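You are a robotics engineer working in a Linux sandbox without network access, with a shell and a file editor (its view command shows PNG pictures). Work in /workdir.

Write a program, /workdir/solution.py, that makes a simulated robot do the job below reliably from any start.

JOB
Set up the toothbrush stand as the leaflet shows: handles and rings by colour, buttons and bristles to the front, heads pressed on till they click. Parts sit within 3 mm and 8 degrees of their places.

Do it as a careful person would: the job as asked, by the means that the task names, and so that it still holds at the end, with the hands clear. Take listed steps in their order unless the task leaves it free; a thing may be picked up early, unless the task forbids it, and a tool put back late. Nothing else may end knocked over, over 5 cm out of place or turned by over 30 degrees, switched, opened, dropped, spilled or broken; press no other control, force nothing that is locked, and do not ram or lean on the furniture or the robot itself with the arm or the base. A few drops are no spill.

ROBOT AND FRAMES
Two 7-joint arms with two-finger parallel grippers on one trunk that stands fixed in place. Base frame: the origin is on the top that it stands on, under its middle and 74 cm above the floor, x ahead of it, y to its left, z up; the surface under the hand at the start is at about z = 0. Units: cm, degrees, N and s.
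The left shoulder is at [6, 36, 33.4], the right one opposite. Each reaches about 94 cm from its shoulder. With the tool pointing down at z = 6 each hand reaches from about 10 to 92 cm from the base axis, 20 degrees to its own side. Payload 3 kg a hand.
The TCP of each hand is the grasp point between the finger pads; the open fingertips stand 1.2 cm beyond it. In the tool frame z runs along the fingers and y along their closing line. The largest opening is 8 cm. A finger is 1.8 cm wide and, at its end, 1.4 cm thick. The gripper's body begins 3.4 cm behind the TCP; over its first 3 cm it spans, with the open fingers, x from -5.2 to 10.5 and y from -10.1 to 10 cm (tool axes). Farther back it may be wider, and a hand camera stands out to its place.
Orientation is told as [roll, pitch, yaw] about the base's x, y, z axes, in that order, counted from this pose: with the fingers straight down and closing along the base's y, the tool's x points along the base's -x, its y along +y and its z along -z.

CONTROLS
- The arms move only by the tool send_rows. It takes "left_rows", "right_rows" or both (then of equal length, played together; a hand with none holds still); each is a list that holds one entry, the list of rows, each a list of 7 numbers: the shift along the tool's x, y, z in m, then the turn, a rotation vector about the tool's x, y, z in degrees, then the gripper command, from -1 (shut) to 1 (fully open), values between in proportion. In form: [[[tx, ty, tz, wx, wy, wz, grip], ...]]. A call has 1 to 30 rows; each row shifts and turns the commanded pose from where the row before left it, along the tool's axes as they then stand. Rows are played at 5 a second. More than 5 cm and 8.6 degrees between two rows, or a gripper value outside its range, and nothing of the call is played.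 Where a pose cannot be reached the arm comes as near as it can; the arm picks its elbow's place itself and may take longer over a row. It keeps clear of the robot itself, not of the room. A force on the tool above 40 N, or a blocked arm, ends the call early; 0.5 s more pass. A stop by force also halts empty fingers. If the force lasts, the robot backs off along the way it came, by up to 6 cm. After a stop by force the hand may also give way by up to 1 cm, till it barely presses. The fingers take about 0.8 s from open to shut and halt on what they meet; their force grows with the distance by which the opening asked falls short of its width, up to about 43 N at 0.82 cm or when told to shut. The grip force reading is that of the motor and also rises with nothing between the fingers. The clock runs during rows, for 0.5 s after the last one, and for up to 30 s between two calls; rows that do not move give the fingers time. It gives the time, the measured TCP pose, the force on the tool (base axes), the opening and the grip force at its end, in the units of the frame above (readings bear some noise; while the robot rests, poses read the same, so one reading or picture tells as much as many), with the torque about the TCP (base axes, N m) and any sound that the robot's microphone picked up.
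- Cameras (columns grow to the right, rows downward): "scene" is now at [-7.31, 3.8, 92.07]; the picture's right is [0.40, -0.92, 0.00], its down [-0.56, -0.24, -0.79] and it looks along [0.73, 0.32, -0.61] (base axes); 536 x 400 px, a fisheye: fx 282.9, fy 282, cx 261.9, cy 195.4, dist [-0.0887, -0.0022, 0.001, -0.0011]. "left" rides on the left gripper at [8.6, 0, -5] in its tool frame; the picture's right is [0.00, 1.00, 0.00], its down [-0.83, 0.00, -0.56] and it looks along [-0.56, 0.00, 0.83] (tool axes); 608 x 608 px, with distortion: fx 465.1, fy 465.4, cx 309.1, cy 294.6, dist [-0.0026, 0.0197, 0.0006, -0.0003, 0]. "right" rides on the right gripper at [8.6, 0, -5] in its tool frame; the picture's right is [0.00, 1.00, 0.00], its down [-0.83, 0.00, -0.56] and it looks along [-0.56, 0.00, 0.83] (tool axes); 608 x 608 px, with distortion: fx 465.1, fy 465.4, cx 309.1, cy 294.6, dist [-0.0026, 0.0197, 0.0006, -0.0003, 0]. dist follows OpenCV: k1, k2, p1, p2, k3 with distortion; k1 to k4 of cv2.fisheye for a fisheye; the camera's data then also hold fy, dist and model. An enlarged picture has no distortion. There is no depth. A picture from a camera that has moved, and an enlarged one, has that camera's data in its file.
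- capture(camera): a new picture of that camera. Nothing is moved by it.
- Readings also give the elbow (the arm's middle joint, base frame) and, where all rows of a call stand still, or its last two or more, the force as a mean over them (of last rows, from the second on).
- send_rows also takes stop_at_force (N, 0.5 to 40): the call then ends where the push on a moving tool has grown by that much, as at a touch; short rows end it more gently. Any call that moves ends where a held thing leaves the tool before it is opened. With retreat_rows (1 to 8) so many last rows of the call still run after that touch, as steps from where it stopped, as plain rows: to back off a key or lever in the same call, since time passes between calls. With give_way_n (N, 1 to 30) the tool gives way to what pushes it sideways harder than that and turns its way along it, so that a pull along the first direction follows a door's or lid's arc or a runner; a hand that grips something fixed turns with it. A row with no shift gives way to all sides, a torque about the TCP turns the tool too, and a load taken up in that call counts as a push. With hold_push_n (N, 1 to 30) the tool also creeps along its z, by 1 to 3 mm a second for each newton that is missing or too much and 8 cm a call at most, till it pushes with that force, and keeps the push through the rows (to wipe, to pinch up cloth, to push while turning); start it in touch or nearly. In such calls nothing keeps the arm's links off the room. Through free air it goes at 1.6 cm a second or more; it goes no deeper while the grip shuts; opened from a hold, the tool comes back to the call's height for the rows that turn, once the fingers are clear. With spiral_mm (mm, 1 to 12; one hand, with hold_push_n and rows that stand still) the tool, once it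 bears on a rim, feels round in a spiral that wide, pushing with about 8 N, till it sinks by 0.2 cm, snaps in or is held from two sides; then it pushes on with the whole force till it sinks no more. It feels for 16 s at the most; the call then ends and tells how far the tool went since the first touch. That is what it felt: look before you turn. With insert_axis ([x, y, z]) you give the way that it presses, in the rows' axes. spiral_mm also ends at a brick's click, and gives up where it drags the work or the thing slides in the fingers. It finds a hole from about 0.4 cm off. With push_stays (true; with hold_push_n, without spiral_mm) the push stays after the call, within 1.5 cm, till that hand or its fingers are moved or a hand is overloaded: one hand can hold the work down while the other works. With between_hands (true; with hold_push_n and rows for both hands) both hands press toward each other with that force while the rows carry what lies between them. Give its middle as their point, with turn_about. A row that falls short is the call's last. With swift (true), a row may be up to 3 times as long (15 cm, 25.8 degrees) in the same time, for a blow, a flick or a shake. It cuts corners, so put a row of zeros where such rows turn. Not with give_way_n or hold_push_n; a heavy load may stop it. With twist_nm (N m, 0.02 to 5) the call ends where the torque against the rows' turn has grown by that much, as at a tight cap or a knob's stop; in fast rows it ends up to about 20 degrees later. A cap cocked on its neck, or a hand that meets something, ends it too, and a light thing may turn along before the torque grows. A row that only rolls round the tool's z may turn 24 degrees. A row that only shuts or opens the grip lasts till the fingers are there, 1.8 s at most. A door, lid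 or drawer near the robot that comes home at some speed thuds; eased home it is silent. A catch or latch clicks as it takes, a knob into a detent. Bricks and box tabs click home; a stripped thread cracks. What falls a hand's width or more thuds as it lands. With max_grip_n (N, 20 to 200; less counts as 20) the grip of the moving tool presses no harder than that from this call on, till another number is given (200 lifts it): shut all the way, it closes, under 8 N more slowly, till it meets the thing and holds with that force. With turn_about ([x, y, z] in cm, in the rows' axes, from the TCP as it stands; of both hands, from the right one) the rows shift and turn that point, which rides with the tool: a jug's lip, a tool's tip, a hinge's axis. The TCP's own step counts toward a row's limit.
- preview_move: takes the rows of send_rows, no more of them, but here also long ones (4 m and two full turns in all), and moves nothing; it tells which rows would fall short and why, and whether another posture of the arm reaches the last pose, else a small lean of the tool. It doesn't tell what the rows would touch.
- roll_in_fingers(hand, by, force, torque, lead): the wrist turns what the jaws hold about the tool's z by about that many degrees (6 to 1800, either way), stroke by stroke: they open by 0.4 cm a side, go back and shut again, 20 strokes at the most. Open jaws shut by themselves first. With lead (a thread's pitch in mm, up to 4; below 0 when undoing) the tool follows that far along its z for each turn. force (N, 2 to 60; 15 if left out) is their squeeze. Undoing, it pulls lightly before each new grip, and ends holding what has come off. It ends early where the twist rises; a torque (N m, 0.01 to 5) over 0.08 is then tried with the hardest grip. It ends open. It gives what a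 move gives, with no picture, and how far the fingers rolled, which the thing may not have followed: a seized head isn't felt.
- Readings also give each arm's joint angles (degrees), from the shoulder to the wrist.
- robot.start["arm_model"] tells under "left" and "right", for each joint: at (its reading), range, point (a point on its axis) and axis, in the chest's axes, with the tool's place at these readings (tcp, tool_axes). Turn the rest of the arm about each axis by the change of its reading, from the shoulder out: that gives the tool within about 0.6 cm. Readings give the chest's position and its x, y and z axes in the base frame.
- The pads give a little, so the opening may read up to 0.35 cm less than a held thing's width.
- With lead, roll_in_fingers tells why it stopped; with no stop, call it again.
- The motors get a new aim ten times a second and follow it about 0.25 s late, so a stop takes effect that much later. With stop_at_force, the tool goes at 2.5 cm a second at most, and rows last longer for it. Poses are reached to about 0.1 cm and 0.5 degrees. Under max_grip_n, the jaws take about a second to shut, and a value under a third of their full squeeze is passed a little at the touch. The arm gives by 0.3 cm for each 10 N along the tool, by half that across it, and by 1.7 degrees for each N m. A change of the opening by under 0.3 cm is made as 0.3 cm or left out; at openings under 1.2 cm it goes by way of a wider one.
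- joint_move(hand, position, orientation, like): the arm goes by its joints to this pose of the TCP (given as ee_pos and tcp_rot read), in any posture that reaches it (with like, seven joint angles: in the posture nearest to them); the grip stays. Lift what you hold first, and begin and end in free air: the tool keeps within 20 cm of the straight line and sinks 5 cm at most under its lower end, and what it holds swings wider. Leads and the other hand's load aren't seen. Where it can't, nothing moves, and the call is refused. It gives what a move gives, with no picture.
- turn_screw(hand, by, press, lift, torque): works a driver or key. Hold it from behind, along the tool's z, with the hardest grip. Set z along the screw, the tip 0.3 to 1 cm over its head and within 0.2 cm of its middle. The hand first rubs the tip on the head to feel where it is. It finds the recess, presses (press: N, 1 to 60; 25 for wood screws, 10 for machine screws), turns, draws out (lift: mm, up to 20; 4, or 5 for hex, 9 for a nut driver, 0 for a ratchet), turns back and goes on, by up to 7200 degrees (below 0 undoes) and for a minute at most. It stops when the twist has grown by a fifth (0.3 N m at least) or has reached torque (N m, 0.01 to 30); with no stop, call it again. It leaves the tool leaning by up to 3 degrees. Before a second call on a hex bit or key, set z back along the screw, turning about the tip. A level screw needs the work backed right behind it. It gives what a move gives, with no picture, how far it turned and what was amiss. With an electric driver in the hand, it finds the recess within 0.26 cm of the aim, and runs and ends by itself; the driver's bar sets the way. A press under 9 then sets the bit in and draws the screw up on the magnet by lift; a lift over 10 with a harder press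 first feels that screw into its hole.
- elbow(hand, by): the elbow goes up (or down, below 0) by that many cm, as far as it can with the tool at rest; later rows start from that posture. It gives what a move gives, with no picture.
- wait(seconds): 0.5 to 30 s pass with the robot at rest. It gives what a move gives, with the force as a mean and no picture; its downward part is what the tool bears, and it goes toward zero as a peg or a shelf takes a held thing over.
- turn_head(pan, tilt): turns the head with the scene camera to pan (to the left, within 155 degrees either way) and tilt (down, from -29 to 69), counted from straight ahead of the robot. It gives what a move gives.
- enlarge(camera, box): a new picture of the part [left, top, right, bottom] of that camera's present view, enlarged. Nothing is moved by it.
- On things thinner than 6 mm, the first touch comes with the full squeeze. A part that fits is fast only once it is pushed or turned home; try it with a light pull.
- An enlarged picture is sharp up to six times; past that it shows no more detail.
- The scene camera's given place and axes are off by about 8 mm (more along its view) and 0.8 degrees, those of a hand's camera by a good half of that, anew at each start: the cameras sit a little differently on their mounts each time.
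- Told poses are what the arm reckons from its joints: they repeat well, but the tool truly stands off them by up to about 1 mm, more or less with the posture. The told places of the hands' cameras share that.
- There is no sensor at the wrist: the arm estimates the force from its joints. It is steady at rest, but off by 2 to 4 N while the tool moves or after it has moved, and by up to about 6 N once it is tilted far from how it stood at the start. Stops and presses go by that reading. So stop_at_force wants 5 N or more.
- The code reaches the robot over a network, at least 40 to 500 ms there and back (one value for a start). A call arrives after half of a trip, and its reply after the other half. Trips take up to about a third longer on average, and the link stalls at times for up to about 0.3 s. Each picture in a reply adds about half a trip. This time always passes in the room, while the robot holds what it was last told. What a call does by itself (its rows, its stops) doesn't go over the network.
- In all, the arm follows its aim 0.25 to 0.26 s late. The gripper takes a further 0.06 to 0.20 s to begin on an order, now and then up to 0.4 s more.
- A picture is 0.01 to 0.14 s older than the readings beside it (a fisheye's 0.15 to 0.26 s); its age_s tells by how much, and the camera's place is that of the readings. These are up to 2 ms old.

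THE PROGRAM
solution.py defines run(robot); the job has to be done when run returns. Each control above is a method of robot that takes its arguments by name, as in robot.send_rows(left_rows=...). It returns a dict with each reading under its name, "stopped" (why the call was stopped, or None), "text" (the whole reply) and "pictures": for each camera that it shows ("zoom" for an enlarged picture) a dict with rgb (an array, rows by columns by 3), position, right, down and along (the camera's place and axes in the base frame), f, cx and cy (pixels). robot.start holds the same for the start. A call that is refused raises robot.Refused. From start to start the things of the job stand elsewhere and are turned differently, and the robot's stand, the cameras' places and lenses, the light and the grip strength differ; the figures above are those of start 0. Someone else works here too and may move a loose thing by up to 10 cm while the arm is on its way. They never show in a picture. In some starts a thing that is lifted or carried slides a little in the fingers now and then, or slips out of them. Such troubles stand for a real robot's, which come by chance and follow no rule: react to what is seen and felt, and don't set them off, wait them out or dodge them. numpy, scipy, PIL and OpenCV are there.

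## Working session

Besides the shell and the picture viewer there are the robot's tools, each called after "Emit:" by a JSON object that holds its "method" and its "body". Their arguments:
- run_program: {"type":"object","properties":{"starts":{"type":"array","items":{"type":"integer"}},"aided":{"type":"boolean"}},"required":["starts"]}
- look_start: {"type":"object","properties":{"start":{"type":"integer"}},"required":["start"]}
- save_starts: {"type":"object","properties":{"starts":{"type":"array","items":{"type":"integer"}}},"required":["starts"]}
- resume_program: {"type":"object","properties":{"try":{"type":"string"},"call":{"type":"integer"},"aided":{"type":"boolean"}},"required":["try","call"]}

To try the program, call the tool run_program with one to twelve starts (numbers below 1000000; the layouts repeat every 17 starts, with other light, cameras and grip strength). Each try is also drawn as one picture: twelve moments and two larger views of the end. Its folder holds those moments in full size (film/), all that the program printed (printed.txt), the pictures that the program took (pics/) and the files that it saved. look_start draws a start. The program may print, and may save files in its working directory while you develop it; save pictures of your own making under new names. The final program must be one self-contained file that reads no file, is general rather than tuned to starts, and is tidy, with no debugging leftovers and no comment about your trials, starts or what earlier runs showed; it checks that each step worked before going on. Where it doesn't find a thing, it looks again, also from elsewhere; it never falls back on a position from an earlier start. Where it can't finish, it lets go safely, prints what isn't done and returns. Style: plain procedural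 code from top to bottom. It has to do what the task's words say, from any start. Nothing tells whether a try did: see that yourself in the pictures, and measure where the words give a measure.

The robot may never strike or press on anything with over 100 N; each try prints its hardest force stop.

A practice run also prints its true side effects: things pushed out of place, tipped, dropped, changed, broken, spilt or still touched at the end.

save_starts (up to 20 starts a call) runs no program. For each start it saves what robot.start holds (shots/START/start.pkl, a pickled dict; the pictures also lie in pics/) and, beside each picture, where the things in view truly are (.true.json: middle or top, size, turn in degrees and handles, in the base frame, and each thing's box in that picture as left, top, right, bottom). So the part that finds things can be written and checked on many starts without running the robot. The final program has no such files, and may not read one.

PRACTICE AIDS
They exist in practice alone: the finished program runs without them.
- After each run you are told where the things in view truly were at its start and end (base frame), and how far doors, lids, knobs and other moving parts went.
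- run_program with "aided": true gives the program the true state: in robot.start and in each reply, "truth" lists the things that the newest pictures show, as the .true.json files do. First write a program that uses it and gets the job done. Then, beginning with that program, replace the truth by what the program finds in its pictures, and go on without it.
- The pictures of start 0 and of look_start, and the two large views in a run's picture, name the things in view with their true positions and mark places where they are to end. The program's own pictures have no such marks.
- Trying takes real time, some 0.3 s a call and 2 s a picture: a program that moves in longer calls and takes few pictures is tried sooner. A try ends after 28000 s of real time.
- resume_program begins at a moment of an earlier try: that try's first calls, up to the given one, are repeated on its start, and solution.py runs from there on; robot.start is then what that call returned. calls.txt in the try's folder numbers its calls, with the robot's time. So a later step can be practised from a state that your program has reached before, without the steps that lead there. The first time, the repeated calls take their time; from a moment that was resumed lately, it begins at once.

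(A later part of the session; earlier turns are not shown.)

```bash
cd /workdir && cat src/f_survey.py
```

```text
# ------------------------------------------------------------------ finding the stand and the parts

def front_of(job):
    return heading(job['stand'][:3, 0])


def spot_the_stand(job):
    """The stand's rough pose from the head's camera, which looks over the table till it has it."""
    height, width = job['robot'].start['pictures']['scene']['rgb'].shape[:2]
    box = [width // 2 - 90, height // 2 - 68, width // 2 + 90, height // 2 + 68]
    for x, y in grid((45, 68, 25), (0, 25, -25)):
        job['robot'].turn_head(pan=heading((x, y)), tilt=min(heading((np.hypot(x, y) + 8, 87)), 68))
        view = make_view(job['robot'].enlarge(camera='scene', box=box)['pictures']['zoom'])
        pose, rating = find_stand(view, np.array([x, y, TRAY_HEIGHT + PLATE_HEIGHT]), 22)
        if rating > 0.5:
            return frame((*pose[:2, 3], TRAY_HEIGHT + PLATE_HEIGHT), UP * heading(pose[:3, 0]))
    return None


def calibrate_hand(job, hand):
    """Looks at the stand from all round, to learn its pose and how the hand's camera truly sits."""
    views, poses = [], []
    for wrist, tilt, height in ((55, 0, 24), (0, -20, 24), (-55, 0, 28), (-110, 22, 24), (-160, 0, 23),
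                                (-80, -15, 26), (-20, 15, 27), (-135, 0, 28)):
        middle = job['stand'][:3, 3]
        view = look_at(job, hand, middle, side_at(hand, middle, wrist), tilt, height)
        pose, rating = (None, 0) if view is None else find_stand(view, middle, 3 if views else 6)
        if rating > 0.55:
            views.append(view)
            poses.append(pose)
            job['stand'] = frame(pose[:3, 3], UP * heading(pose[:3, 0]))
        if len(views) == 5:
            break
    if len(views) < 3:
        return False
    mount, stand, _ = calibrate(views, poses)
    for view in views:
        view['camera'] = view['told'] @ mount
    poses = [fit([view], SHAPES['stand'], stand, stand, (0.3, 0.3, 0.3, 0.5, 0.5, 0.5)) for view in views]
    mount, stand, miss = calibrate(views, poses)
    job['mount'][hand], job['balance'][hand] = mount, white_balance(views, stand)
    job['stand'], job['stands'][hand] = stand.copy(), stand
    return miss < 1.5


def overview(job, hand):
    """Views of the tray's middle and of its end on this hand's side."""
    front, end = front_of(job), HANDS[hand] * np.sign(job['stand'][1, 1])
    return (look_from(job, hand, carry(job['stand'], (TRAY_MIDDLE[0], 0, 0)), [front], 32)
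            + look_from(job, hand, carry(job['stand'], (TRAY_MIDDLE[0], 26 * end, 0)), [front, front + 55 * end], 32))


def tiles(job, beyond=0):
    """Middles of 4 cm squares that cover the tray and a border round it."""
    points = grid(span(60 + beyond, 4), span(60 + beyond, 4), [0]) + job['stand'][:3, 3]
    points[:, 2] = floor_level(job['stand'], points)
    return points[off_tray(job, points) < beyond + 1]


def overlaps(model, pose, others, share=0.6):
    """Whether the thing would be inside of one of the others, with their radii taken by this share."""
    centres = carry(pose, model['discs'][:, :3])
    for other, other_pose in others:
        apart = length(centres[:, None] - carry(other_pose, other['discs'][:, :3]))
        if (apart < share * (model['discs'][:, 3:] + other['discs'][:, 3])).any():
            return True
    return False


def upright(job, pose, hand=None):
    """The pose standing straight on whatever is under it."""
    level = floor_level(job['stands'].get(hand, job['stand']), pose[:3, 3])
    return frame((*pose[:2, 3], level), UP * heading(pose[:3, 0]))


def model_of(part, lean):
    return SHAPES['lying cover'] if part['kind'] == 'cover' and 35 < lean < 145 else part['model']


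def presence(job, part, views):
    """The rating of a part right where it is thought to be."""
    return locate(views, model_of(part, lean_of(part['pose'])), part['pose'], (0.1, 0.1, 0.05, 0.3, 0.3, 0.01),
                  (0.2, 0.2, 0.1, 1, 1, 0.01), part['pose'], solids(job, part))[1]


def measure(job, part, views, guess, hand=None):
    """A part's pose near the guess, and its rating."""
    model, others = model_of(part, lean_of(guess)), solids(job, part)
    turn = 6 if part['kind'] == 'floss' else 0.01
    if lean_of(guess) > 3 or guess[2, 3] > upright(job, guess)[2, 3] + 0.3:
        return locate(views, model, guess, (0.15, 0.15, 0.15, 1, 1, turn / 2), (0.4, 0.4, 0.4, 4, 4, turn),
                      guess @ frame(UP * model['height'] / 2), others)
    guess = climb(views, model, upright(job, guess, hand), (0.7, 0.7, 0, 0, 0, 2 * turn), others=others, rounds=4)
    return locate(views, model, guess, (0.15, 0.15, 0.06, 0.3, 0.3, turn), (0.4, 0.4, 0.2, 4, 4, turn), others=others)


def faces(view, pose):
    """Whether the view shows the front of a thing with this pose."""
    return abs(heading(carry(inverse(pose), view['camera'][:3, 3]))) < 52


def facing(job, part, views, pose):
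    """The pose of a handle or a head, turned about its axis to where its front is."""
    if part['kind'] not in ('handle', 'head'):
        return pose
    model, others = part['model'], solids(job, part)
    if part['kind'] == 'handle':
        angle = find_button(views, part['socket'], pose, others)
    else:
        angle = find_bristles(views, pose, others)
    pose = pose @ frame(turn=UP * angle)
    if part['kind'] == 'handle' and not any(faces(view, pose) for view in views):
        return pose
    return fit(views, model, pose, pose, (0.05, 0.05, 0.02, 0.1, 0.1, 4), pose, others)


def is_convincing(part, rating):
    return rating > (0.33 if part['kind'] in ('head', 'cover') else 0.4)


def find_standing(job, views, wanted, middles):
    """Looks for the wanted parts standing near the middles, and notes the poses of those that it finds."""
    while wanted:
        alike = [part for part in wanted if part['model'] is wanted[0]['model']]
        wanted = [part for part in wanted if part['model'] is not wanted[0]['model']]
        model, turns = alike[0]['model'], range(0, 180, 15) if alike[0]['kind'] == 'floss' else [0]
        rough = sweep(views, model, [frame(turn=UP * (front_of(job) + turn)) for turn in turns], middles)
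        rough = [(rating, pose) for rating, pose in rough if not overlaps(model, pose, things(job))][:3 * len(alike) + 3]
        rough = [pose for rating, pose in rough if rating > 0.55 * rough[0][0]]
        measured = sorted((measure(job, alike[0], showing(views, model, pose), pose) for pose in rough),
                          key=lambda each: -each[1])
        for pose, rating in measured:
            if alike and is_convincing(alike[0], rating) and not overlaps(model, pose, things(job)):
                part = alike.pop(0)
                part['pose'] = facing(job, part, showing(views, model, pose), pose)


def carrier_of(job, part):
    """The handle that a ring, a head or a cover goes onto; None for the other parts."""
    if 'seat' not in KINDS[part['kind']]:
        return None
    return next(each for each in job['parts'] if each['kind'] == 'handle' and each['socket'] == part['socket'])


def placed_under(job, part):
    return [each for each in job['parts'] if each['socket'] == part['socket'] and each['placed']]


def seat_of(job, part, stand):
    """The part's pose in its place."""
    handle = carrier_of(job, part)
    if handle is None:
        return stand @ frame((*SOCKETS[part['socket']][0], 0))
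    seat = handle['pose'] @ frame(UP * KINDS[part['kind']]['seat'])
    return seat @ frame(turn=UP * (front_of(job) - heading(seat[:3, 0])))


def check_seat(job, part, views, seat, least):
    """Looks for the part in or just above its seat. If its rating is over least, notes its pose and if it is home."""
    kind = part['kind']
    turn = 3 if kind == 'floss' else 0.01
    pose, rating = locate(views, part['model'], seat, (0.12, 0.12, 0.06, 0.4, 0.4, turn), (0.3, 0.3, 0.5, 3, 3, turn),
                          others=solids(job, part))
    if rating > least:
        pose = facing(job, part, views, pose)
        miss = inverse(seat) @ pose
        askew = kind == 'handle' and abs(heading(miss[:3, 0])) > 4
        home = length(miss[:3, 3]) < 0.35 and lean_of(miss) < 5 and not askew
        part.update(pose=pose, placed=part['clicked'] if kind == 'head' else home)


def tumbles(part, lean):
    """The poses about the origin in which a part may have come to rest with this lean."""
    uppers = (0, 90) if part['kind'] == 'floss' else (0,)
    angles = range(0, 360, 5 if lean == 90 else 12) if lean % 180 or part['kind'] == 'floss' else (0,)
    return [frame(turn=UP * angle) @ resting(part['model'], lean, upper) for upper in uppers for angle in angles]


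def unexplained(job, view):
    """The view without the edges of the stand, the tray and the parts whose places are known."""
    known, free = solids(job), view['free'].copy()
    for model, pose in known + [(FITTINGS, job['stand'])]:
        points = visible_edges(view, model, pose, known)[0]
        points = points[carry(inverse(view['camera']), points)[:, 2] > 3]
        for place in np.clip(project(view, points), -9, 3000).round().astype(int).tolist():
            cv2.circle(free, place, 4, 0, -1)
    return dict({key: value for key, value in view.items() if key != 'blue flow'},
                free=free, flow=view['flow'] * np.dstack([free, free, view['free']]))


def is_possible(job, part, pose):
    """Whether a part can have come to rest so: not in the floor, not in another part, not where it was sought in vain."""
    model = part['model']
    centres, middle = carry(pose, model['discs'][:, :3]), frame(UP * model['height'] / 2)
    depth = centres[:, 2] - model['discs'][:, 3] * np.sin(np.radians(lean_of(pose))) - floor_level(job['stand'], centres)
    return (depth.min() > -0.6 and not overlaps(model, pose, things(job))
            and not any(is_near(pose @ middle, old @ middle, 1, 180) for old in part['mistaken']))


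def find_leaning(job, views, part, middles, lean):
    """The pose and rating of a part with about this lean near the middles: sought in each view, then fitted in all."""
    model, found = model_of(part, lean), []
    middle = frame(UP * model['height'] / 2)
    box = grid(span(3, 0.5), span(3, 0.5), (1, 3, 6))
    for view in views:
        likely = [place for place in middles if not len(model['colours'])
                  or sample(tint(view, model['colours'][0]), project(view, place + box)[None]).max() > 0.5]
        tried = []
        for _, pose in sweep([view], model, tumbles(part, lean), likely):
            if any(is_near(pose @ middle, other @ middle, 1.2, 16) for other in tried) or overlaps(model, pose, things(job)):
                continue
            tried.append(pose)
            centre = (pose @ middle)[:3, 3]
            ray = unit(view['camera'][:3, 3] - centre)
            pivot = frame(centre, unit(np.cross(UP, ray)) * np.degrees(np.arccos(ray[2])))
            pose = climb(views, model, pose, (0.2, 0.2, 2.0, 14, 14, 3), pivot, solids(job), 8)
            for end in (np.eye(4), middle @ middle @ FLIP):
                found.append(measure(job, part, views, facing(job, part, views, pose @ end)))
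            if len(tried) == 10:
                break
    for pose, rating in sorted(found, key=lambda each: -each[1]):
        slid = rate(views, model, pose, shifts_of(np.outer((-1.5, 1.5), pose[:3, 2])), solids(job))
        if slid.min() < 0.75 * rating and is_possible(job, part, pose):
            return pose, rating
    return None, 0


def find_anyhow(job, views, part, middles):
    """Looks for a part near the middles, however it stands or lies, and notes its pose if it finds it."""
    views, pose, rating = [unexplained(job, view) for view in views], None, 0
    for lean in (0, 90, 180, 60, 25):
        if rating < 0.55:
            pose, rating = max((pose, rating), find_leaning(job, views, part, middles, lean), key=lambda each: each[1])
    if is_convincing(part, rating):
        part['pose'] = pose


def lose(part, near):
    part.update(pose=None, held=None, placed=False, near=near)


def recheck(job, views):
    """Forgets the places of the parts that these views show to be gone. A part that carries another can't be."""
    for part in job['parts']:
        if part['pose'] is None or part['clicked'] or (part['placed'] and placed_under(job, part)[-1] is not part):
            continue
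        model, pose, others = part['model'], part['pose'], solids(job, part)
        useful = showing(views, model, pose)
        shown = sum(sample(view['flow'], project(view, visible_edges(view, model, pose, others)[0])[None])[..., 2].sum()
                    for view in useful)
        if shown > (100 if part['kind'] in ('ring', 'floss') else 200):
            if presence(job, part, useful) < (0.15 if len(model['colours']) else 0.25):
                lose(part, pose)


def search(job, part):
    """Looks for a part that isn't where it was: round its last place first, then over the tray and round it."""
    places = [carry(job['stand'], (TRAY_MIDDLE[0], along, 0)) for along in (-27, -9, 9, 27)]
    if part['near'] is not None:
        places = [part['near'][:3, 3]] + sorted(places, key=lambda place: length(place - part['near'][:3, 3]))
    for place in places:
        point = np.r_[place[:2], job['stand'][2, 3]]
        hand = min(HANDS, key=lambda each: abs(range_of(each, point) - 50))
        take_turn(job, hand)
        set_fingers(job, hand, 8)
        views = look_from(job, hand, point, side_at(hand, point, np.array([-140, -45, 45])), 27)
        recheck(job, views)
        handle = carrier_of(job, part)
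        if handle is None or handle['placed']:
            seat = seat_of(job, part, job['stands'][hand])
            check_seat(job, part, showing(views, part['model'], seat), seat, 0.4)
        middles = tiles(job, 16)
        for each in job['parts']:
            if each['pose'] is None and (each is part or each['near'] is not None):
                find_anyhow(job, views, each, middles[length(middles - point) < 19])
        job['strays'] += [pose[:3, 3] for _, pose in things(job) if off_tray(job, pose[:3, 3]) > -3]
        if part['pose'] is not None:
            return True
    return False


def survey(job, views):
    """Finds all the parts on the tray; the coloured ones first, as they are the easiest to tell."""
    middles = tiles(job)
    wanted = sorted(job['parts'], key=lambda part: (not len(part['model']['colours']), part['kind'] == 'head'))
    find_standing(job, views, wanted, middles[middles[:, 2] < job['stand'][2, 3] - 0.5])
    for part in job['parts']:
        if part['pose'] is None:
            search(job, part)
        if part['pose'] is not None and part['kind'] in HOLDERS:
            job['holders'].append((post(*HOLDERS[part['kind']]), upright(job, part['pose'])))
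```

```bash
cd /workdir && cat src/g_job.py
```

```text
# ------------------------------------------------------------------ choosing a grip

def grip_width(part, side):
    return 1.6 if part['kind'] == 'floss' and side % 180 else KINDS[part['kind']]['width']


def raised(tool, pose, by):
    """The tool's pose, drawn back along the axis of a standing part or up from a fallen one."""
    return moved(tool, by * (UP if is_fallen(pose) else pose[:3, 2]))


def over(part, grip, pose):
    """The tool's pose with the fingertips just above the part, where its camera sees all of it."""
    tool = pose @ grip
    return raised(tool, pose, columns_of(part['model'], pose)[:, 2].max() - tool[2, 3] + 2.9)


def crowding(job, tool, pose, opening, columns):
    """The cost of how near the hand comes to things as it comes in to a part with this pose."""
    points = hand_points(opening)
    if ground_clearance(job, carry(tool, points)) < -0.3:
        return np.inf
    room = min(clearance(job, carry(raised(tool, pose, rise), points), columns) for rise in (0, 2, 4))
    return np.inf if room < 0.25 else 3 * max(1.2 - room, 0)


def can_reach(job, hand, tool, known):
    """Whether the hand can take this pose and rise from it. The answers are kept in known."""
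    key = hand, tool.round(3).tobytes()
    if key not in known:
        stations = [moved(tool, 11 * UP), tool]
        known[key] = is_easy(job, hand, stations) and in_reach(job, hand, stations)
    return known[key]


def ranked(job, part, options):
    """Plans for either hand from (cost, plan), best first; grips that have failed come later."""
    plans = []
    for cost, plan in options:
        for hand, sign in HANDS.items():
            failures = sum(hand == old['hand'] and is_near(plan['grip'], old['grip'], 0.3, 20) for old in part['failed'])
            crossing = -sign * part['pose'][1, 3] / 25 + 0.5 * (hand != job['hand'])
            plans.append((cost + crossing + 2 * failures, dict(plan, hand=hand)))
    return [plan for cost, plan in sorted(plans, key=lambda each: each[0]) if cost < np.inf]


def turn_cost(kind, turn):
    """The cost of setting a part down turned from its front."""
    if turn % 360 == 0 or kind in ('cup', 'timer', 'ring', 'cover'):
        return 0
    return 4 if kind in ('pump', 'pot') or (kind == 'floss' and turn % 180 == 0) else np.inf


def standing_grips(job, part, seat):
    """Ways to take a standing part to its seat: the grip in the part's frame, its width and the turn on the seat."""
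    kind, options = part['kind'], []
    around_part, around_seat = obstacles(job, part), obstacles(job, part, *placed_under(job, part))
    sides = range(-180, 180, 90 if kind == 'floss' else 15)
    askew = 1 / 30 if kind in ('handle', 'head') else 1 / 90
    for rank, height in enumerate(KINDS[kind]['grips']):
        for tilt in (0,) if kind == 'ring' else (0, 15, 25, 35):
            grips = {side: attitude(side, tilt, UP * height) for side in sides}
            take, leave = ({side: abs(side) * askew + crowding(job, pose @ grips[side], pose,
                                                               grip_width(part, side) + spare, columns)
                            for side in sides}
                           for pose, spare, columns in ((part['pose'], 2, around_part), (seat, 1.2, around_seat)))
            costs = ((a, b, take[a] + leave[b] + turn_cost(kind, b - a)) for a in sides for b in sides)
            options += [(cost + 0.6 * rank + tilt / 10,
                         dict(grip=grips[a], width=grip_width(part, a), turn=frame(turn=UP * (b - a)), spot=None))
                        for a, b, cost in costs if cost < np.inf]
    return ranked(job, part, options)


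def fallen_grips(job, part):
    """Ways to take a fallen part across its axis, with the fingertips just clear of the floor."""
    pose, model, options = part['pose'], part['model'], []
    upper = heading(pose[2, :2])
    if part['kind'] == 'floss':
        upper = 90 * round(upper / 90)
    width, columns = grip_width(part, upper), obstacles(job, part)
    heights = KINDS[part['kind']]['grips']
    for height in (heights[0] - 0.4, *heights):
        for side, sign in ((upper, 1), (upper + 180, -1)):
            for tilt in range(30, 95, 5):
                tool = pose @ attitude(side, sign * tilt, UP * height)
                lift = max(0.1 - ground_clearance(job, carry(tool, hand_points(width + 2))), 0)
                grip = inverse(pose) @ moved(tool, UP * lift)
                depth = carry(inverse(grip), model['discs'][:, :3])[:, 2] - model['discs'][:, 3] * np.sin(np.radians(tilt))
                if lift < 1.1 and depth.min() > -3.1:
                    cost = crowding(job, pose @ grip, pose, width + 2, columns) + 2 * lift + abs(tilt - 45) / 15
                    options.append((cost + (sign < 0), dict(grip=grip, width=width)))
    return ranked(job, part, options)


def free_spots(job, part, near):
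    """Places on the tray with room round them; the best ones first."""
    spots, columns = tiles(job), obstacles(job, part)
    off_plate = (abs(carry(inverse(job['stand']), spots)[:, :2]) - PLATE_HALF).max(1)
    room = np.minimum((length(spots[:, None, :2] - columns[:, :2]) - columns[:, 3]).min(1), off_plate + 1)
    costs = np.maximum(8 - room, 0) + length(spots - near) / 15
    usable = (room > part['model']['radius'] + 2) & (off_tray(job, spots) < -part['model']['radius'] - 1)
    return spots[usable][np.argsort(costs[usable])][:12]


def find_spot(job, part, plan, near, lying, known):
    """A free pose, standing or lying, in which the hand can leave the part with this grip; or None."""
    hand, grip, columns = plan['hand'], plan['grip'], obstacles(job, part)
    rest = resting(part['model'], lying * 90, heading(-grip[:2, 2]))
    for spot in free_spots(job, part, near):
        for wrist in (-150, -120, -180, -90, -60, -30, 0, 30, 60, 90):
            side = bearing(hand, spot) + 180 + HANDS[hand] * wrist
            pose = frame(spot, UP * (side - split_turn(hand, rest @ grip)[0])) @ rest
            if (crowding(job, pose @ grip, pose, plan['width'] + 1.2, columns) < 1
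                    and ground_clearance(job, carry(pose @ grip, hand_points(plan['width']))) > (0 if lying else 0.3)
                    and not overlaps(part['model'], pose, solids(job, part), 1.5)
                    and can_reach(job, hand, pose @ grip, known)):
                return pose
    return None


def make_plan(job, part):
    """The best hand and grip for the part; None if there is none.

    A standing part goes to its seat. A fallen one is stood on a free spot, or else laid there for a better grip.
    """
    pose, known = part['pose'], {}
    if not is_fallen(pose):
        seat = seat_of(job, part, job['stand'])
        return next((plan for plan in standing_grips(job, part, seat)
                     if all(can_reach(job, plan['hand'], end @ plan['grip'], known)
                            for end in (pose, seat @ plan['turn']))), None)
    plans = [plan for plan in fallen_grips(job, part) if is_easy(job, plan['hand'], [pose @ plan['grip']])]
    for lying in (False, True):
        for plan in plans:
            spot = find_spot(job, part, plan, pose[:3, 3], lying, known)
            if spot is not None and can_reach(job, plan['hand'], pose @ plan['grip'], known):
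                return dict(plan, spot=spot)
    return None


# ------------------------------------------------------------------ moving one part

# Shifts along the tool's x and y with which a part is tried in its place, one after the other.
FEELING = ((0, 0), (0, 0), (0.2, 0), (-0.2, 0), (0, 0.2), (0, -0.2), (0.4, 0), (-0.4, 0))


def holds(job, plan):
    return opening_of(job, plan['hand']) > 0.45 * plan['width']


def back_off(job, hand):
    move(job, hand, moved(job['aim'][hand], 6 * UP), 1.5)


def pick(job, part, plan):
    """Looks at the part from just above, grips it and lifts it. Tells whether it is in the hand."""
    hand, planned = plan['hand'], part['pose']
    set_fingers(job, hand, plan['width'] + 2)
    for _ in range(3):
        before = part['pose']
        if travel(job, hand, over(part, plan['grip'], before)):
            part['failed'].append(plan)
            back_off(job, hand)
            return False
        views = [look(job, hand)]
        pose, rating = measure(job, part, views, before, hand)
        if not is_convincing(part, rating):
            part['mistaken'].append(before)
            lose(part, before)
            return False
        pose = part['pose'] = pose if is_fallen(pose) else facing(job, part, views, pose)
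        if not is_near(pose, planned, 1.5, 12):
            return False
        if is_near(pose, before, 0.5, 12):
            break
    move_exactly(job, hand, over(part, plan['grip'], pose))
    blocked = move(job, hand, pose @ plan['grip'], 0.5, stop_at_force=8)
    blocked = blocked and not is_near(tool_pose(job, hand), pose @ plan['grip'], 0.4, 3)
    if not blocked and presence(job, part, [look(job, hand)]) > 0.25:
        set_fingers(job, hand, 0)
        if abs(opening_of(job, hand) + 0.08 - plan['width']) < 0.5:
            part['held'] = inverse(plan['grip'])
            if not move(job, hand, raised(job['aim'][hand], pose, 3.2), 0.8) and holds(job, plan):
                part.update(pose=None, placed=False)
                return True
        set_fingers(job, hand, plan['width'] + 2)
    part['failed'].append(plan)
    move(job, hand, raised(job['aim'][hand], pose, 7), 1.5)
    lose(part, pose)
    return False


def measure_held(job, part, plan, view, doubt):
    """Notes how the part sits in the fingers; they centre it, but it may have slid down or swung between them."""
    tool, model = tool_pose(job, plan['hand']), part['model']
    expected, turn = tool @ part['held'], 1.0 if part['kind'] == 'floss' else 0.01
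    spreads = (0.06, 0.08, 0.06, 1.0, 0.4, turn), (0.15, 0.1, 0.5, 1.2, 2.5, turn)
    pose, rating = locate([view], model, expected, *spreads, tool, doubt=doubt)
    if rating < 0.2:
        swings = changes_of(grid([0], [0], np.arange(0, 2, 0.2), [0], span(100, 2), [0]), tool)
        expected = swings[np.argmax([rate([view], model, swing @ expected, stride=2)[0] for swing in swings])] @ expected
        pose, rating = locate([view], model, expected, *spreads, tool, doubt=doubt)
        rating -= 0.2
    if rating > 0.25 and difference(pose, expected, tool)[2] > -0.3:
        part['held'] = inverse(tool) @ pose


def measure_seat(job, part, hand, view):
    """The seat's pose as this view shows it."""
    handle, stand, below = carrier_of(job, part), job['stands'][hand], placed_under(job, part)
    held = [(part['model'], tool_pose(job, hand) @ part['held'])]
    if handle is None:
        stand = fit([view], SHAPES['stand'], stand, stand, (0.1, 0.1, 0.06, 0.05, 0.05, 0.1),
                    seat_of(job, part, stand), things(job) + held)
    else:
        stack = [dict(body, pose=frame(UP * KINDS[each['kind']].get('seat', 0)) @ body['pose'])
                 for each in below for body in each['model']['bodies']]
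        pose, rating = locate([view], shape(20, 1.35, stack), seat_of(job, handle, stand),
                              (0.1, 0.1, 0.05, 0.3, 0.3, 0.01), (0.15, 0.15, 0.08, 2, 2, 0.01),
                              others=solids(job, *below) + held)
        if rating > 0.35:
            handle['pose'] = pose
    return seat_of(job, part, stand)


def line_up(job, part, plan, height, doubt=0.02):
    """Holds the part at this height over its seat or spot, lined up by eye. Gives the pose to go to, or None."""
    hand, goal = plan['hand'], plan['spot']
    if goal is None:
        goal = seat_of(job, part, job['stands'][hand]) @ plan['turn']
    for _ in range(5):
        hover, aim = raised(goal @ inverse(part['held']), goal, height), job['aim'][hand]
        there = is_near(moved(aim, UP * (hover[2, 3] - aim[2, 3])), hover, 2, 12)
        stopped = move_exactly(job, hand, hover, 1.5) if there else travel(job, hand, hover, part)
        if not holds(job, plan):
            return None
        if stopped:
            continue
        view = look(job, hand)
        measure_held(job, part, plan, view, doubt)
        if not is_near(inverse(part['held']), plan['grip'], 2, 12):
            return None
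        if plan['spot'] is None:
            goal = measure_seat(job, part, hand, view) @ plan['turn']
        if is_near(raised(goal @ inverse(part['held']), goal, height), hover, 0.35, 2.5):
            return goal
    return None


def press_home(job, hand):
    """Pushes a head down till it clicks."""
    for force in (27, 30):
        if play(job, hand, [job['aim'][hand]] * 14, hold_push_n=force):
            return False
        pressed = tool_pose(job, hand)
        job['aim'][hand] = moved(pressed, -ARM_GIVE * force * UP)
        move(job, hand, pressed, 0.4)
        if 'snap' in job['heard'] or 'click' in job['heard']:
            return True
    return False


def insert(job, part, plan):
    """Lowers the held part into its place, feeling round where it catches. Gives its pose once it is home."""
    hand, kind = plan['hand'], part['kind']
    entry = KINDS[kind]['entry']
    past_bristles = 0.25 * direction(front_of(job)) * (kind == 'cover')
    for tries, shift in enumerate(FEELING):
        seat = line_up(job, part, plan, entry + 2.1, 0.005 if tries else 0.02)
        if seat is None:
            return None
        target = seat @ inverse(part['held'])
        target = moved(target, target[:3, :2] @ shift * (1, 1, 0))
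        if move_exactly(job, hand, moved(raised(target, seat, entry + 1.0), past_bristles), 1.0):
            continue
        job['heard'] = ''
        move(job, hand, raised(target, seat, -0.05), 0.35, stop_at_force=7)
        gap = tool_pose(job, hand)[2, 3] - target[2, 3]
        if not holds(job, plan):
            return None
        part['clicked'] = kind == 'head' and gap < 1.4 and press_home(job, hand)
        if part['clicked'] or (kind != 'head' and gap < np.clip(entry - 1, 0.3, 2.5)):
            return seat
        move(job, hand, raised(job['aim'][hand], seat, entry + 1 - gap), 0.6)
    return None


def release(job, part, plan, pose):
    """Lets go of the part and rises to where the camera sees all of it."""
    hand = plan['hand']
    set_fingers(job, hand, plan['width'] + 1.2)
    if not is_near(tool_pose(job, hand), job['aim'][hand], 0.2, 1):
        job['aim'][hand] = tool_pose(job, hand)
    move(job, hand, over(part, inverse(pose) @ job['aim'][hand], pose), 1.2)
    part.update(pose=pose, held=None)


def set_down(job, part, plan):
    """Leaves the held part on a free spot of the tray, from where it can be taken anew."""
    hand = plan['hand']
    for lying in (False, False, True):
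        if plan['spot'] is None:
            plan['grip'] = inverse(part['held'])
            plan['spot'] = find_spot(job, part, plan, job['aim'][hand][:3, 3], lying, {})
        spot = None if plan['spot'] is None else line_up(job, part, plan, 2.5)
        if spot is not None:
            move(job, hand, moved(spot @ inverse(part['held']), -0.8 * UP), 0.2, stop_at_force=5)
            release(job, part, plan, spot)
        if part['held'] is None or not holds(job, plan):
            return
        plan['spot'] = None
    move(job, hand, moved(job['aim'][hand], -UP * job['aim'][hand][2, 3]), 0.35, stop_at_force=6)


def place(job, part):
    """One try at getting a part into its place, or at standing it up. Tells whether it is worth another."""
    if part['pose'] is None and not search(job, part):
        return False
    plan = make_plan(job, part)
    if plan is None:
        return False
    hand = job['hand'] = plan['hand']
    if not pick(job, part, plan):
        return True
    seat = insert(job, part, plan) if plan['spot'] is None else None
    if seat is not None:
        release(job, part, plan, seat)
        views = [look(job, hand)]
        if part['kind'] == 'handle' and not faces(views[0], seat):
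            views += look_from(job, hand, carry(seat, 7 * UP), [front_of(job)], 22)
        lose(part, seat)
        check_seat(job, part, views, seat, 0.25)
    elif holds(job, plan):
        set_down(job, part, plan)
    if part['held'] is not None:
        lose(part, tool_pose(job, hand))
        set_fingers(job, hand, plan['width'] + 2)
        back_off(job, hand)
    return True


# ------------------------------------------------------------------ the job

def new_part(kind, socket):
    name = socket + ' ' + kind if socket in COLOURS else socket
    return dict(name=name, kind=kind, socket=socket, model=SHAPES.get(name, SHAPES.get(kind)),
                pose=None, held=None, near=None, placed=False, clicked=False, failed=[], mistaken=[], tries=0)


def find_everything(job):
    """Finds the stand, measures both hands' cameras on it and finds the parts. Tells whether the stand was found."""
    job['stand'], views = spot_the_stand(job), []
    for hand in ('right', 'left'):
        if job['stand'] is None or not calibrate_hand(job, hand):
            return False
        views += overview(job, hand)
    job['stand'][:3, 3] = np.mean([stand[:3, 3] for stand in job['stands'].values()], axis=0)
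    survey(job, views)
    return True


def set_up(job):
    """Works through the leaflet's steps, always at the first that isn't done, and ends with a look at the whole."""
    while True:
        if all(part['placed'] for part in job['parts']):
            sides = front_of(job) + np.array([-35, 35, 180])
            recheck(job, look_from(job, job['hand'], moved(job['stand'], 8 * UP)[:3, 3], sides, 32))
        part = next((each for each in job['parts'] if not each['placed']), None)
        if part is None or part['tries'] == 14 or not place(job, part):
            return
        part['tries'] += 1


def run(robot):
    job = dict(robot=robot, reading=robot.start, heard='', hand='left', stand=None, stands={}, mount={}, balance={},
               holders=[], strays=[], parts=[new_part(*step) for step in STEPS])
    job['aim'] = {hand: tool_pose(job, hand) for hand in HANDS}
    job['opening'] = dict.fromkeys(HANDS, 8.0)
    for hand in HANDS:
        park(job, hand)
    if find_everything(job):
        set_up(job)
    else:
        print('The stand could not be found and measured.')
    for hand in HANDS:
        park(job, hand)
    undone = [part['name'] for part in job['parts'] if not part['placed']]
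    print('Not done: ' + ', '.join(undone) if undone else 'The stand is set up.')
```

```bash
cd /workdir && cat src/c_vision.py src/d_find.py
```

```text
# ------------------------------------------------------------------ pictures

def make_view(picture, mount=None, balance=1.0, tool=None, opening=8.0):
    """A picture without distortion, with its edge directions; the fingers are masked out."""
    lens = np.array([[picture['f'], 0, picture['cx']], [0, picture.get('fy', picture['f']), picture['cy']], [0, 0, 1]])
    rgb = np.asarray(picture['rgb'], np.float32)
    size = rgb.shape[1::-1]
    if 'dist' in picture:
        maps = cv2.initUndistortRectifyMap(lens, np.array(picture['dist'], float), None, lens, size, cv2.CV_32FC1)
        rgb = np.clip(cv2.remap(rgb, *maps, cv2.INTER_CUBIC, borderMode=cv2.BORDER_REPLICATE), 0, 255)
    told = np.eye(4)
    told[:3] = np.array([picture[key] for key in ('right', 'down', 'along', 'position')], float).T
    tone = cv2.GaussianBlur(rgb, (0, 0), 0.8) + 25
    view = dict(lens=lens, told=told, camera=told if mount is None else told @ mount, tone=tone, tints={},
                hsv=cv2.cvtColor(cv2.GaussianBlur(rgb, (0, 0), 1.2) * np.float32(balance) / 255, cv2.COLOR_RGB2HSV))
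    clear = np.zeros(rgb.shape[:2], np.float32)
    clear[5:-5, 5:-5] = 1
    if tool is not None:
        for side in (-1, 1):
            corners = [(x, side * (opening / 2 + y), z) for x in (-1.0, 1.0)
                       for y, z in ((-0.08, 1.35), (1.6, 1.35), (-0.08, -0.7), (3.2, -1.8), (1.0, -3.4), (3.2, -3.4))]
            cv2.fillConvexPoly(clear, cv2.convexHull(project(view, carry(tool, corners)).astype(np.int32)), 0)
    flow, noise = edge_flow(np.log(tone), clear, 0.004)
    return dict(view, flow=flow, noise=noise, free=clear)


def edge_flow(image, clear, faintest):
    """For each pixel: its edge's direction at twice the angle, sized by how distinct it is, and whether it counts."""
    dx, dy = (np.atleast_3d(cv2.Sobel(image, cv2.CV_32F, *order, scale=1 / 8)) for order in ((1, 0), (0, 1)))
    xx, yy, xy = (cv2.GaussianBlur(product.sum(2), (0, 0), 0.8) for product in (dx * dx, dy * dy, dx * dy))
    noise = float(np.sqrt(np.percentile(xx + yy, 35)))
    scale = clear / (xx + yy + (3 * noise) ** 2 + faintest ** 2)
    return np.dstack([(xx - yy) * scale, 2 * xy * scale, clear]), noise


def project(view, points):
    local = (points - view['camera'][:3, 3]) @ view['camera'][:3, :3]
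    return pixels(view, local)


def pixels(view, local):
    lens = view['lens']
    return local[..., :2] / np.maximum(local[..., 2:], 0.5) * lens.diagonal()[:2] + lens[:2, 2]


def sample(image, places):
    """The picture's values at a 2-D array of pixel places; zero outside of it."""
    if not places.size:
        return np.zeros(places.shape[:2] + image.shape[2:], np.float32)
    return cv2.remap(image, np.clip(places, -9, 3000).astype(np.float32), None, cv2.INTER_LINEAR)


def blueness(view):
    """How much bluer each pale pixel is than what is round it; clear plastic has about 1."""
    blue = cv2.GaussianBlur(np.log((view['tone'][..., 2] - 15) / (view['tone'][..., 0] - 15)), (0, 0), 2)
    blue = np.clip(128 + 200 * blue, 0, 255)
    return (blue - cv2.medianBlur(blue.astype(np.uint8), 131)) / 12


def tint(view, colour):
    """How well each pixel has this colour, from 0 to 1."""
    if colour not in view['tints']:
        hsv = view['hsv']
        if colour == 'clear':
            match = np.clip(1.5 * blueness(view) - 0.4, 0, 1) * (hsv[..., 1] < 0.3)
        else:
            hue, tolerance, saturation = HUES[colour]
            match = (np.clip((tolerance - abs(wrap(hsv[..., 0] - hue))) / 6 + 0.5, 0, 1)
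                     * np.clip((hsv[..., 1] - saturation) / 0.12 + 0.5, 0, 1))
        view['tints'][colour] = match * view['flow'][..., 2]
    return view['tints'][colour]


def flow_for(view, model):
    """The view's edges. For a model of clear plastic, whose outline is faint, the edges of blueness are added."""
    if 'clear' not in model['colours']:
        return view['flow']
    if 'blue flow' not in view:
        view['blue flow'] = view['flow'].copy()
        view['blue flow'][..., :2] += edge_flow(np.clip(blueness(view), -0.3, 1.5), view['free'], 0.05)[0][..., :2]
        view['blue flow'][..., :2] *= 0.6
    return view['blue flow']


# ------------------------------------------------------------------ what a model looks like

def hidden(model, pose, points, eye):
    """Which of the points the model hides from the eye."""
    result = np.zeros(len(points), bool)
    if model['box'] is not None:
        into = inverse(pose @ frame(UP * model['box'][2]))
        start, ray = carry(into, points), carry(into, eye) - carry(into, points) + 1e-9
        ends = np.stack([(side * (model['box'] - 0.15) - start) / ray for side in (-1, 1)])
        result |= np.maximum(ends.min(0).max(1), 0) < ends.max(0).min(1)
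    for body in model['bodies']:
        into = inverse(pose @ body['pose'])
        start, ray = carry(into, points), carry(into, eye) - carry(into, points) + 1e-9
        heights, radii = body['solid'].T
        square = (ray[:, :2] ** 2).sum(1)
        nearest = -(start[:, :2] * ray[:, :2]).sum(1) / square
        half = np.sqrt(np.maximum(nearest ** 2 - ((start[:, :2] ** 2).sum(1) - radii.max() ** 2) / square, 0))
        ends = (np.array([[heights[0] + 0.03], [heights[-1] - 0.06]]) - start[:, 2]) / ray[:, 2]
        first = np.maximum(np.maximum(nearest - half, ends.min(0)), 0)
        last = np.minimum(np.minimum(nearest + half, ends.max(0)), 1)
        steps = first[:, None] + (last - first)[:, None] * np.linspace(0.04, 0.96, 10)
        along = start[:, None] + steps[..., None] * ray[:, None]
        inside = length(along[..., :2]) < np.interp(along[..., 2], heights, radii) - 0.05
        result |= (last > first) & inside.any(1)
    return result


def outline(model, eye):
    """Points and tangents of the model's outline, in its own frame, as seen from the eye."""
    rows = [model['edges']]
    for body in model['bodies']:
        x, y, z = carry(inverse(body['pose']), eye)
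        height, radius, slope = body['sides'].T
        cosine = (radius + slope * (z - height)) / max(np.hypot(x, y), 1e-6)
        height, radius, slope, cosine = (values[abs(cosine) < 0.95] for values in (height, radius, slope, cosine))
        for side in (-1, 1):
            angle = np.arctan2(y, x) + side * np.arccos(cosine)
            outward = np.c_[np.cos(angle), np.sin(angle), 0 * angle]
            rows.append(placed(body['pose'], np.c_[outward * radius[:, None] + UP * height[:, None],
                                                   outward * slope[:, None] + UP]))
    if model['box'] is not None:
        rounding = 0.3
        core, middle = model['box'] - rounding, UP * model['box'][2]
        for along in np.eye(3):
            first, second = np.roll(along, 1), np.roll(along, 2)
            for a, b in ((1, 1), (-1, 1), (-1, -1), (1, -1)):
                corner = middle + core * (a * first + b * second)
                normal = unit(np.cross(along, eye - corner))
                normal *= np.sign(normal @ (a * first + b * second))
                if min(a * normal @ first, b * normal @ second) >= 0:
                    rows.append(line(*(corner + rounding * normal + end * core * along for end in (-1, 1))))
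    return np.vstack(rows)


def in_sight(points, eye, solids):
    """Which of the points none of the solids (model and pose) hides from the eye."""
    seen, rays = np.ones(len(points), bool), unit(points - eye)
    for model, pose in solids:
        centres = carry(pose, model['discs'][:, :3]) - eye
        if ((centres ** 2).sum(1) - (rays @ centres.T) ** 2 < model['discs'][:, 3] ** 2 + 1).any():
            seen &= ~hidden(model, pose, points, eye)
    return seen


def visible_edges(view, model, pose, others=()):
    """The model's edge points that the view shows, and the edges' normals in the picture."""
    eye = view['camera'][:3, 3]
    rows = outline(model, carry(inverse(pose), eye))
    points, tangents = carry(pose, rows[:, :3]), rows[:, 3:] @ pose[:3, :3].T
    seen = in_sight(points, eye, [(model, pose), *others])
    seen &= abs((unit(points - eye) * unit(tangents)).sum(1)) < 0.97
    points, tangents = points[seen], tangents[seen]
    along = unit(project(view, points + 0.01 * tangents) - project(view, points))
    return points, np.c_[-along[:, 1], along[:, 0]]


def visible_patches(view, model, pose, others=()):
    eye = view['camera'][:3, 3]
    points, normals = carry(pose, model['patches'][:, :3]), model['patches'][:, 3:] @ pose[:3, :3].T
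    seen = ((unit(eye - points) * normals).sum(1) > 0.25) & in_sight(points, eye, [(model, pose), *others])
    return points[seen], model['colours'][seen]


# ------------------------------------------------------------------ finding models in pictures

def changes_of(deltas, pivot):
    """Rigid motions from rows of a shift and a rotation vector, both in the pivot's frame."""
    motions = np.tile(np.eye(4), (len(deltas), 1, 1))
    motions[:, :3, :3] = Rotation.from_rotvec(deltas[:, 3:], degrees=True).as_matrix()
    motions[:, :3, 3] = deltas[:, :3]
    return pivot @ motions @ inverse(pivot)


def evidence(views, model, pose, changes, others=(), stride=1):
    """For each change of the pose: how well the edges agree, and how well the colours do."""
    edge, edges, colour, colours = np.zeros((4, len(changes)))
    for view in views:
        into = (inverse(view['camera']) @ changes).astype(np.float32)

        def places(points):
            return pixels(view, points.astype(np.float32) @ into[:, :3, :3].transpose(0, 2, 1) + into[:, None, :3, 3])

        points, normals = (rows[::stride] for rows in visible_edges(view, model, pose, others))
        flow = sample(flow_for(view, model), places(points))
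        edge += flow[..., 0] @ (normals[:, 0] ** 2 - normals[:, 1] ** 2) + flow[..., 1] @ (2 * normals.prod(1))
        edges += flow[..., 2].sum(1)
        points, names = (rows[::stride] for rows in visible_patches(view, model, pose, others))
        for name in set(names):
            where = places(points[names == name])
            colour += sample(tint(view, name), where).sum(1)
            colours += sample(view['flow'], where)[..., 2].sum(1)
    return edge / np.maximum(edges + 12 / stride, 55 / stride), (colour + 0.5) / (colours + 0.5)


def rate(views, model, pose, changes=np.eye(4)[None], others=(), stride=1):
    edge, colour = evidence(views, model, pose, changes, others, stride)
    return edge * np.clip(colour / 0.5, 0.1, 1)


def climb(views, model, pose, spread, pivot=None, others=(), rounds=5, doubt=0.0):
    """Improves a pose by ever smaller random changes within the spread (shift and turn); doubt holds it back."""
    random, best = np.random.default_rng(0), np.zeros(6)
    pivot = frame(pose[:3, 3]) if pivot is None else pivot
    for scale in 0.6 ** np.arange(rounds):
        shares = best + random.uniform(-scale, scale, (400, 6)) * (np.arange(400) > 0)[:, None] * (np.array(spread) > 0.03)
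        changes = changes_of(shares * spread, pivot)
        ratings = rate(views, model, changes[0] @ pose, changes @ inverse(changes[0]), others, stride=2)
        best = shares[np.argmax(ratings - doubt * (shares ** 2).sum(1))]
    return changes_of(best[None] * spread, pivot)[0] @ pose


def difference(pose, expected, pivot):
    """The shift and the turn, in the pivot's frame, that take the expected pose to this one."""
    offset = inverse(pivot) @ pose @ inverse(expected) @ pivot
    return np.r_[offset[:3, 3], rotation_of(offset)]


def nearest_edges(view, places, normals, reach):
    """Distances along the normals to the picture's edges, and where there is one."""
    steps = np.arange(-reach - 1, reach + 1.01, 0.5)
    across = places[:, None] + steps[:, None] * normals[:, None]
    profile = sum(sample(view['tone'], across + k * normals[:, None, ::-1] * (1, -1)) for k in (-1.5, 0, 1.5))
    profile /= profile.mean(1, keepdims=True) + 1
    slope, steps = length(profile[:, 2:] - profile[:, :-2]), steps[1:-1]
    peaks = (slope[:, 1:-1] >= slope[:, :-2]) & (slope[:, 1:-1] > slope[:, 2:])
    merit = peaks * np.sqrt(slope[:, 1:-1]) * np.exp(-0.7 * (steps[1:-1] / reach) ** 2)
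    best, rows = merit.argmax(1) + 1, np.arange(len(places))
    before, peak, after = (slope[rows, best + k] for k in (-1, 0, 1))
    found = (merit.max(1) > 0) & (peak > 1.5 * view['noise'])
    found &= sample(view['flow'], across[:, [0, -1]])[..., 2].min(1) > 0.99
    return steps[best] + 0.25 * (before - after) / np.minimum(before - 2 * peak + after, -1e-6), found


def fit(views, model, pose, expected, sigma, pivot=None, others=()):
    """Fits the model's edges to the pictures. The pose is expected within sigma (shift and turn)."""
    pivot = frame(expected[:3, 3]) if pivot is None else pivot
    delta = difference(pose, expected, pivot)
    for reach in (4, 3, 2, 1.5):
        changes = changes_of(delta + np.r_[np.zeros((1, 6)), np.eye(6) * 0.01], pivot)
        pose = changes[0] @ expected
        slopes, gaps = [np.zeros((0, 6))], [np.zeros(0)]
        for view in views:
            points, normals = visible_edges(view, model, pose, others)
            if len(points):
                places = np.array([project(view, carry(change @ inverse(changes[0]), points)) for change in changes])
                distance, found = nearest_edges(view, places[0], normals, reach)
                slopes.append((((places[1:] - places[0]) * normals).sum(2).T / 0.01)[found])
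                gaps.append(distance[found])
        slopes, gaps, step = np.vstack(slopes), np.concatenate(gaps), np.zeros(6)
        for _ in range(6):
            weighted = slopes.T * 0.5 / (1 + ((gaps - slopes @ step) / (0.35 * reach)) ** 2)
            step = np.linalg.solve(weighted @ slopes + np.diag(1 / np.square(sigma)),
                                   weighted @ gaps - delta / np.square(sigma))
        delta = delta + step
    return changes_of(delta[None], pivot)[0] @ expected


def shifts_of(offsets):
    changes = np.tile(np.eye(4), (len(offsets), 1, 1))
    changes[:, :offsets.shape[1], 3] = offsets
    return changes


def pixel_size(view, point):
    return length(view['camera'][:3, 3] - point) / view['lens'][0, 0]


def find_stand(view, near, half):
    """The stand's pose within half of a point, from the rims of its round sockets, and its rating."""
    step = 2.0 * pixel_size(view, near)
    axis, margin = span(half + 13, step), int(13 / step)
    offsets = shifts_of(grid(axis, axis))
    slack = np.ones((2 * int(0.4 / step) + 1,) * 2, np.uint8)
    maps = []
    for name, (centre, z, inner, outer) in SOCKETS.items():
        if name != 'floss':
            rim = shape(z, outer, edges=[circle(z, inner)[::2], circle(z, outer)[1::2]])
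            found = np.concatenate([rate([view], rim, frame(near), part) for part in np.array_split(offsets, 8)])
            maps.append((centre, cv2.dilate(found.reshape(len(axis), -1).astype(np.float32), slack)))
    best, count = (-1, None), len(axis) - 2 * margin
    for yaw in range(0, 360, 2):
        total = 0
        for centre, found in maps:
            row, column = margin + np.round(carry(frame(turn=UP * yaw), (*centre, 0))[:2] / step).astype(int)
            total = total + found[row:row + count, column:column + count]
        total = cv2.blur(total, (3, 3))
        row, column = np.unravel_index(total.argmax(), total.shape)
        if total.max() > best[0]:
            best = total.max(), frame(near + (axis[margin + row], axis[margin + column], 0), UP * yaw)
    poses = []
    for height in span(1.2, 0.6):
        ray = view['camera'][:3, 3] - best[1][:3, 3]
        pose = climb([view], SHAPES['stand'], moved(best[1], ray / ray[2] * height), (0.4, 0.4, 0.3, 0, 0, 1.5))
        poses.append(fit([view], SHAPES['stand'], pose, pose, (1, 1, 1, 1, 1, 2)))
    ratings = [rate([view], SHAPES['stand'], pose)[0] for pose in poses]
    return poses[int(np.argmax(ratings))], max(ratings)


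def calibrate(views, poses):
    """The camera's true place on its mount, and the stand's pose, from the stand's pose in each view."""
    corners = np.array([(*centre, z) for centre, z, _, _ in SOCKETS.values()])
    seen = [project(view, carry(pose, corners)) for view, pose in zip(views, poses)]
    shown = [sample(view['flow'], places[None])[0, :, 2] for view, places in zip(views, seen)]

    def misses(values):
        mount, stand = frame(values[:3], values[3:6]), frame(values[6:9], UP * values[9])
        return np.concatenate([((pixels(view, carry(inverse(view['told'] @ mount) @ stand, corners)) - places)
                                * weight[:, None]).ravel() for view, places, weight in zip(views, seen, shown)])

    start = np.r_[np.zeros(6), poses[0][:3, 3], heading(poses[0][:3, 0])]
    values = least_squares(lambda v: np.r_[misses(v), v[:6] * 2], start, loss='soft_l1').x
    return frame(values[:3], values[3:6]), frame(values[6:9], UP * values[9]), float(np.std(misses(values)))


def sweep(views, model, attitudes, middles, half=2.0):
    """The best pose in each square round the middles, for each attitude: a list of (rating, pose), best first."""
    found = []
    rough = shifts_of(grid(span(half, 0.5), span(half, 0.5)))
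    for middle in middles:
        useful = showing(views, model, moved(attitudes[0], middle))
        if not useful:
            continue
        step = 2.2 * min(pixel_size(view, middle) for view in useful)
        for attitude in attitudes:
            pose = moved(attitude, middle)
            changes = shifts_of(grid(span(half, step), span(half, step)))
            if len(model['colours']):
                coloured = rough[evidence(useful, model, pose, rough, stride=3)[1] > 0.3, :2, 3]
                if not len(coloured):
                    continue
                changes = changes[(abs(changes[:, None, :2, 3] - coloured).max(2) < 0.5).any(1)]
            ratings = rate(useful, model, pose, changes, stride=3)
            found.append((ratings.max(), changes[ratings.argmax()] @ pose))
    return sorted(found, key=lambda entry: -entry[0])


def shows(view, point, margin=0):
    column, row = project(view, np.asarray(point, float))
    height, width = view['flow'].shape[:2]
    return margin < column < width - margin and margin < row < height - margin


def showing(views, model, pose):
    """The views that show all of the thing from nearby."""
    ends = carry(pose, [(0, 0, 0), (0, 0, model['height'])])
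    return [view for view in views
            if all(shows(view, end, 12) for end in ends) and length(view['camera'][:2, 3] - ends[0, :2]) < 42]


def white_balance(views, stand):
    """The gains that give the stand's plate its usual tint."""
    points = carry(stand, grid([-0.1], (-8, -2, 2.5, 8.5), [0]))
    colours = np.vstack([sample(view['tone'], project(view, points)[None])[0] - 25 for view in views])
    plate = np.median(colours[colours.min(1) > 0], axis=0)
    return PLATE_TINT * plate.mean() / plate


def locate(views, model, expected, tight, loose, pivot=None, others=(), doubt=0.01):
    """The model's pose and rating: within the tight spread of the expected pose, unless the loose one fits better."""
    pivot, results = frame(expected[:3, 3]) if pivot is None else pivot, []
    for spread, rounds in ((np.array(tight), 4), (np.array(loose), 7)):
        pose = climb(views, model, expected, 2 * spread, pivot, others, rounds, 4 * doubt)
        pose = fit(views, model, pose, expected, spread, pivot, others)
        results.append((pose, rate(views, model, pose, others=others)[0]))
    margin = 0.05 + doubt * ((difference(pose, expected, pivot) / loose) ** 2).sum()
    return results[int(results[1][1] > results[0][1] + margin)]


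def find_button(views, colour, pose, others):
    """How far a handle is turned from the pose: to where its white marks show, else to a side that is unseen."""
    angles = span(177, 3)
    normals = np.array([direction(angle) for angle in angles])
    points = carry(pose, [1.38 * normals + z * UP for z in (10.6, 9.1, 7.95, 6.5)])
    score = -abs(angles) / 1000
    for view in views:
        eye, places = view['camera'][:3, 3], project(view, points)
        seen = (in_sight(points.reshape(-1, 3), eye, others).reshape(4, -1) * sample(view['flow'], places)[..., 2]).min(0)
        seen *= np.clip((normals @ unit(carry(inverse(pose), eye) * (1, 1, 0)) - 0.4) / 0.25, 0, 1)
        hue, saturation = view['hsv'][..., 0], view['hsv'][..., 1]
        above, button, between, stripe = sample(saturation * np.cos(np.radians(hue - HUES[colour][0])), places)
        paler = np.clip((np.minimum(above, between) - button) / 0.2, 0, 1) + np.clip((between - stripe) / 0.3, 0, 1)
        score += sum(np.roll(seen * (paler - 0.7), shift) for shift in range(-3, 4)) / 7
    return angles[score.argmax()]


def find_bristles(views, pose, others):
    """How far a head is turned from the pose."""
    coarse, fine = span(165, 15), span(6, 3)
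    changes = changes_of(np.outer(fine, (0, 0, 0, 0, 0, 1)), pose)
    ratings = np.concatenate([rate(views, BRISTLES, pose @ frame(turn=UP * angle), changes, others) for angle in coarse])
    angles = grid(coarse, fine).sum(1)
    return angles[np.argmax(ratings - 0.1 * np.minimum(abs(angles) / 20, 1))]
```

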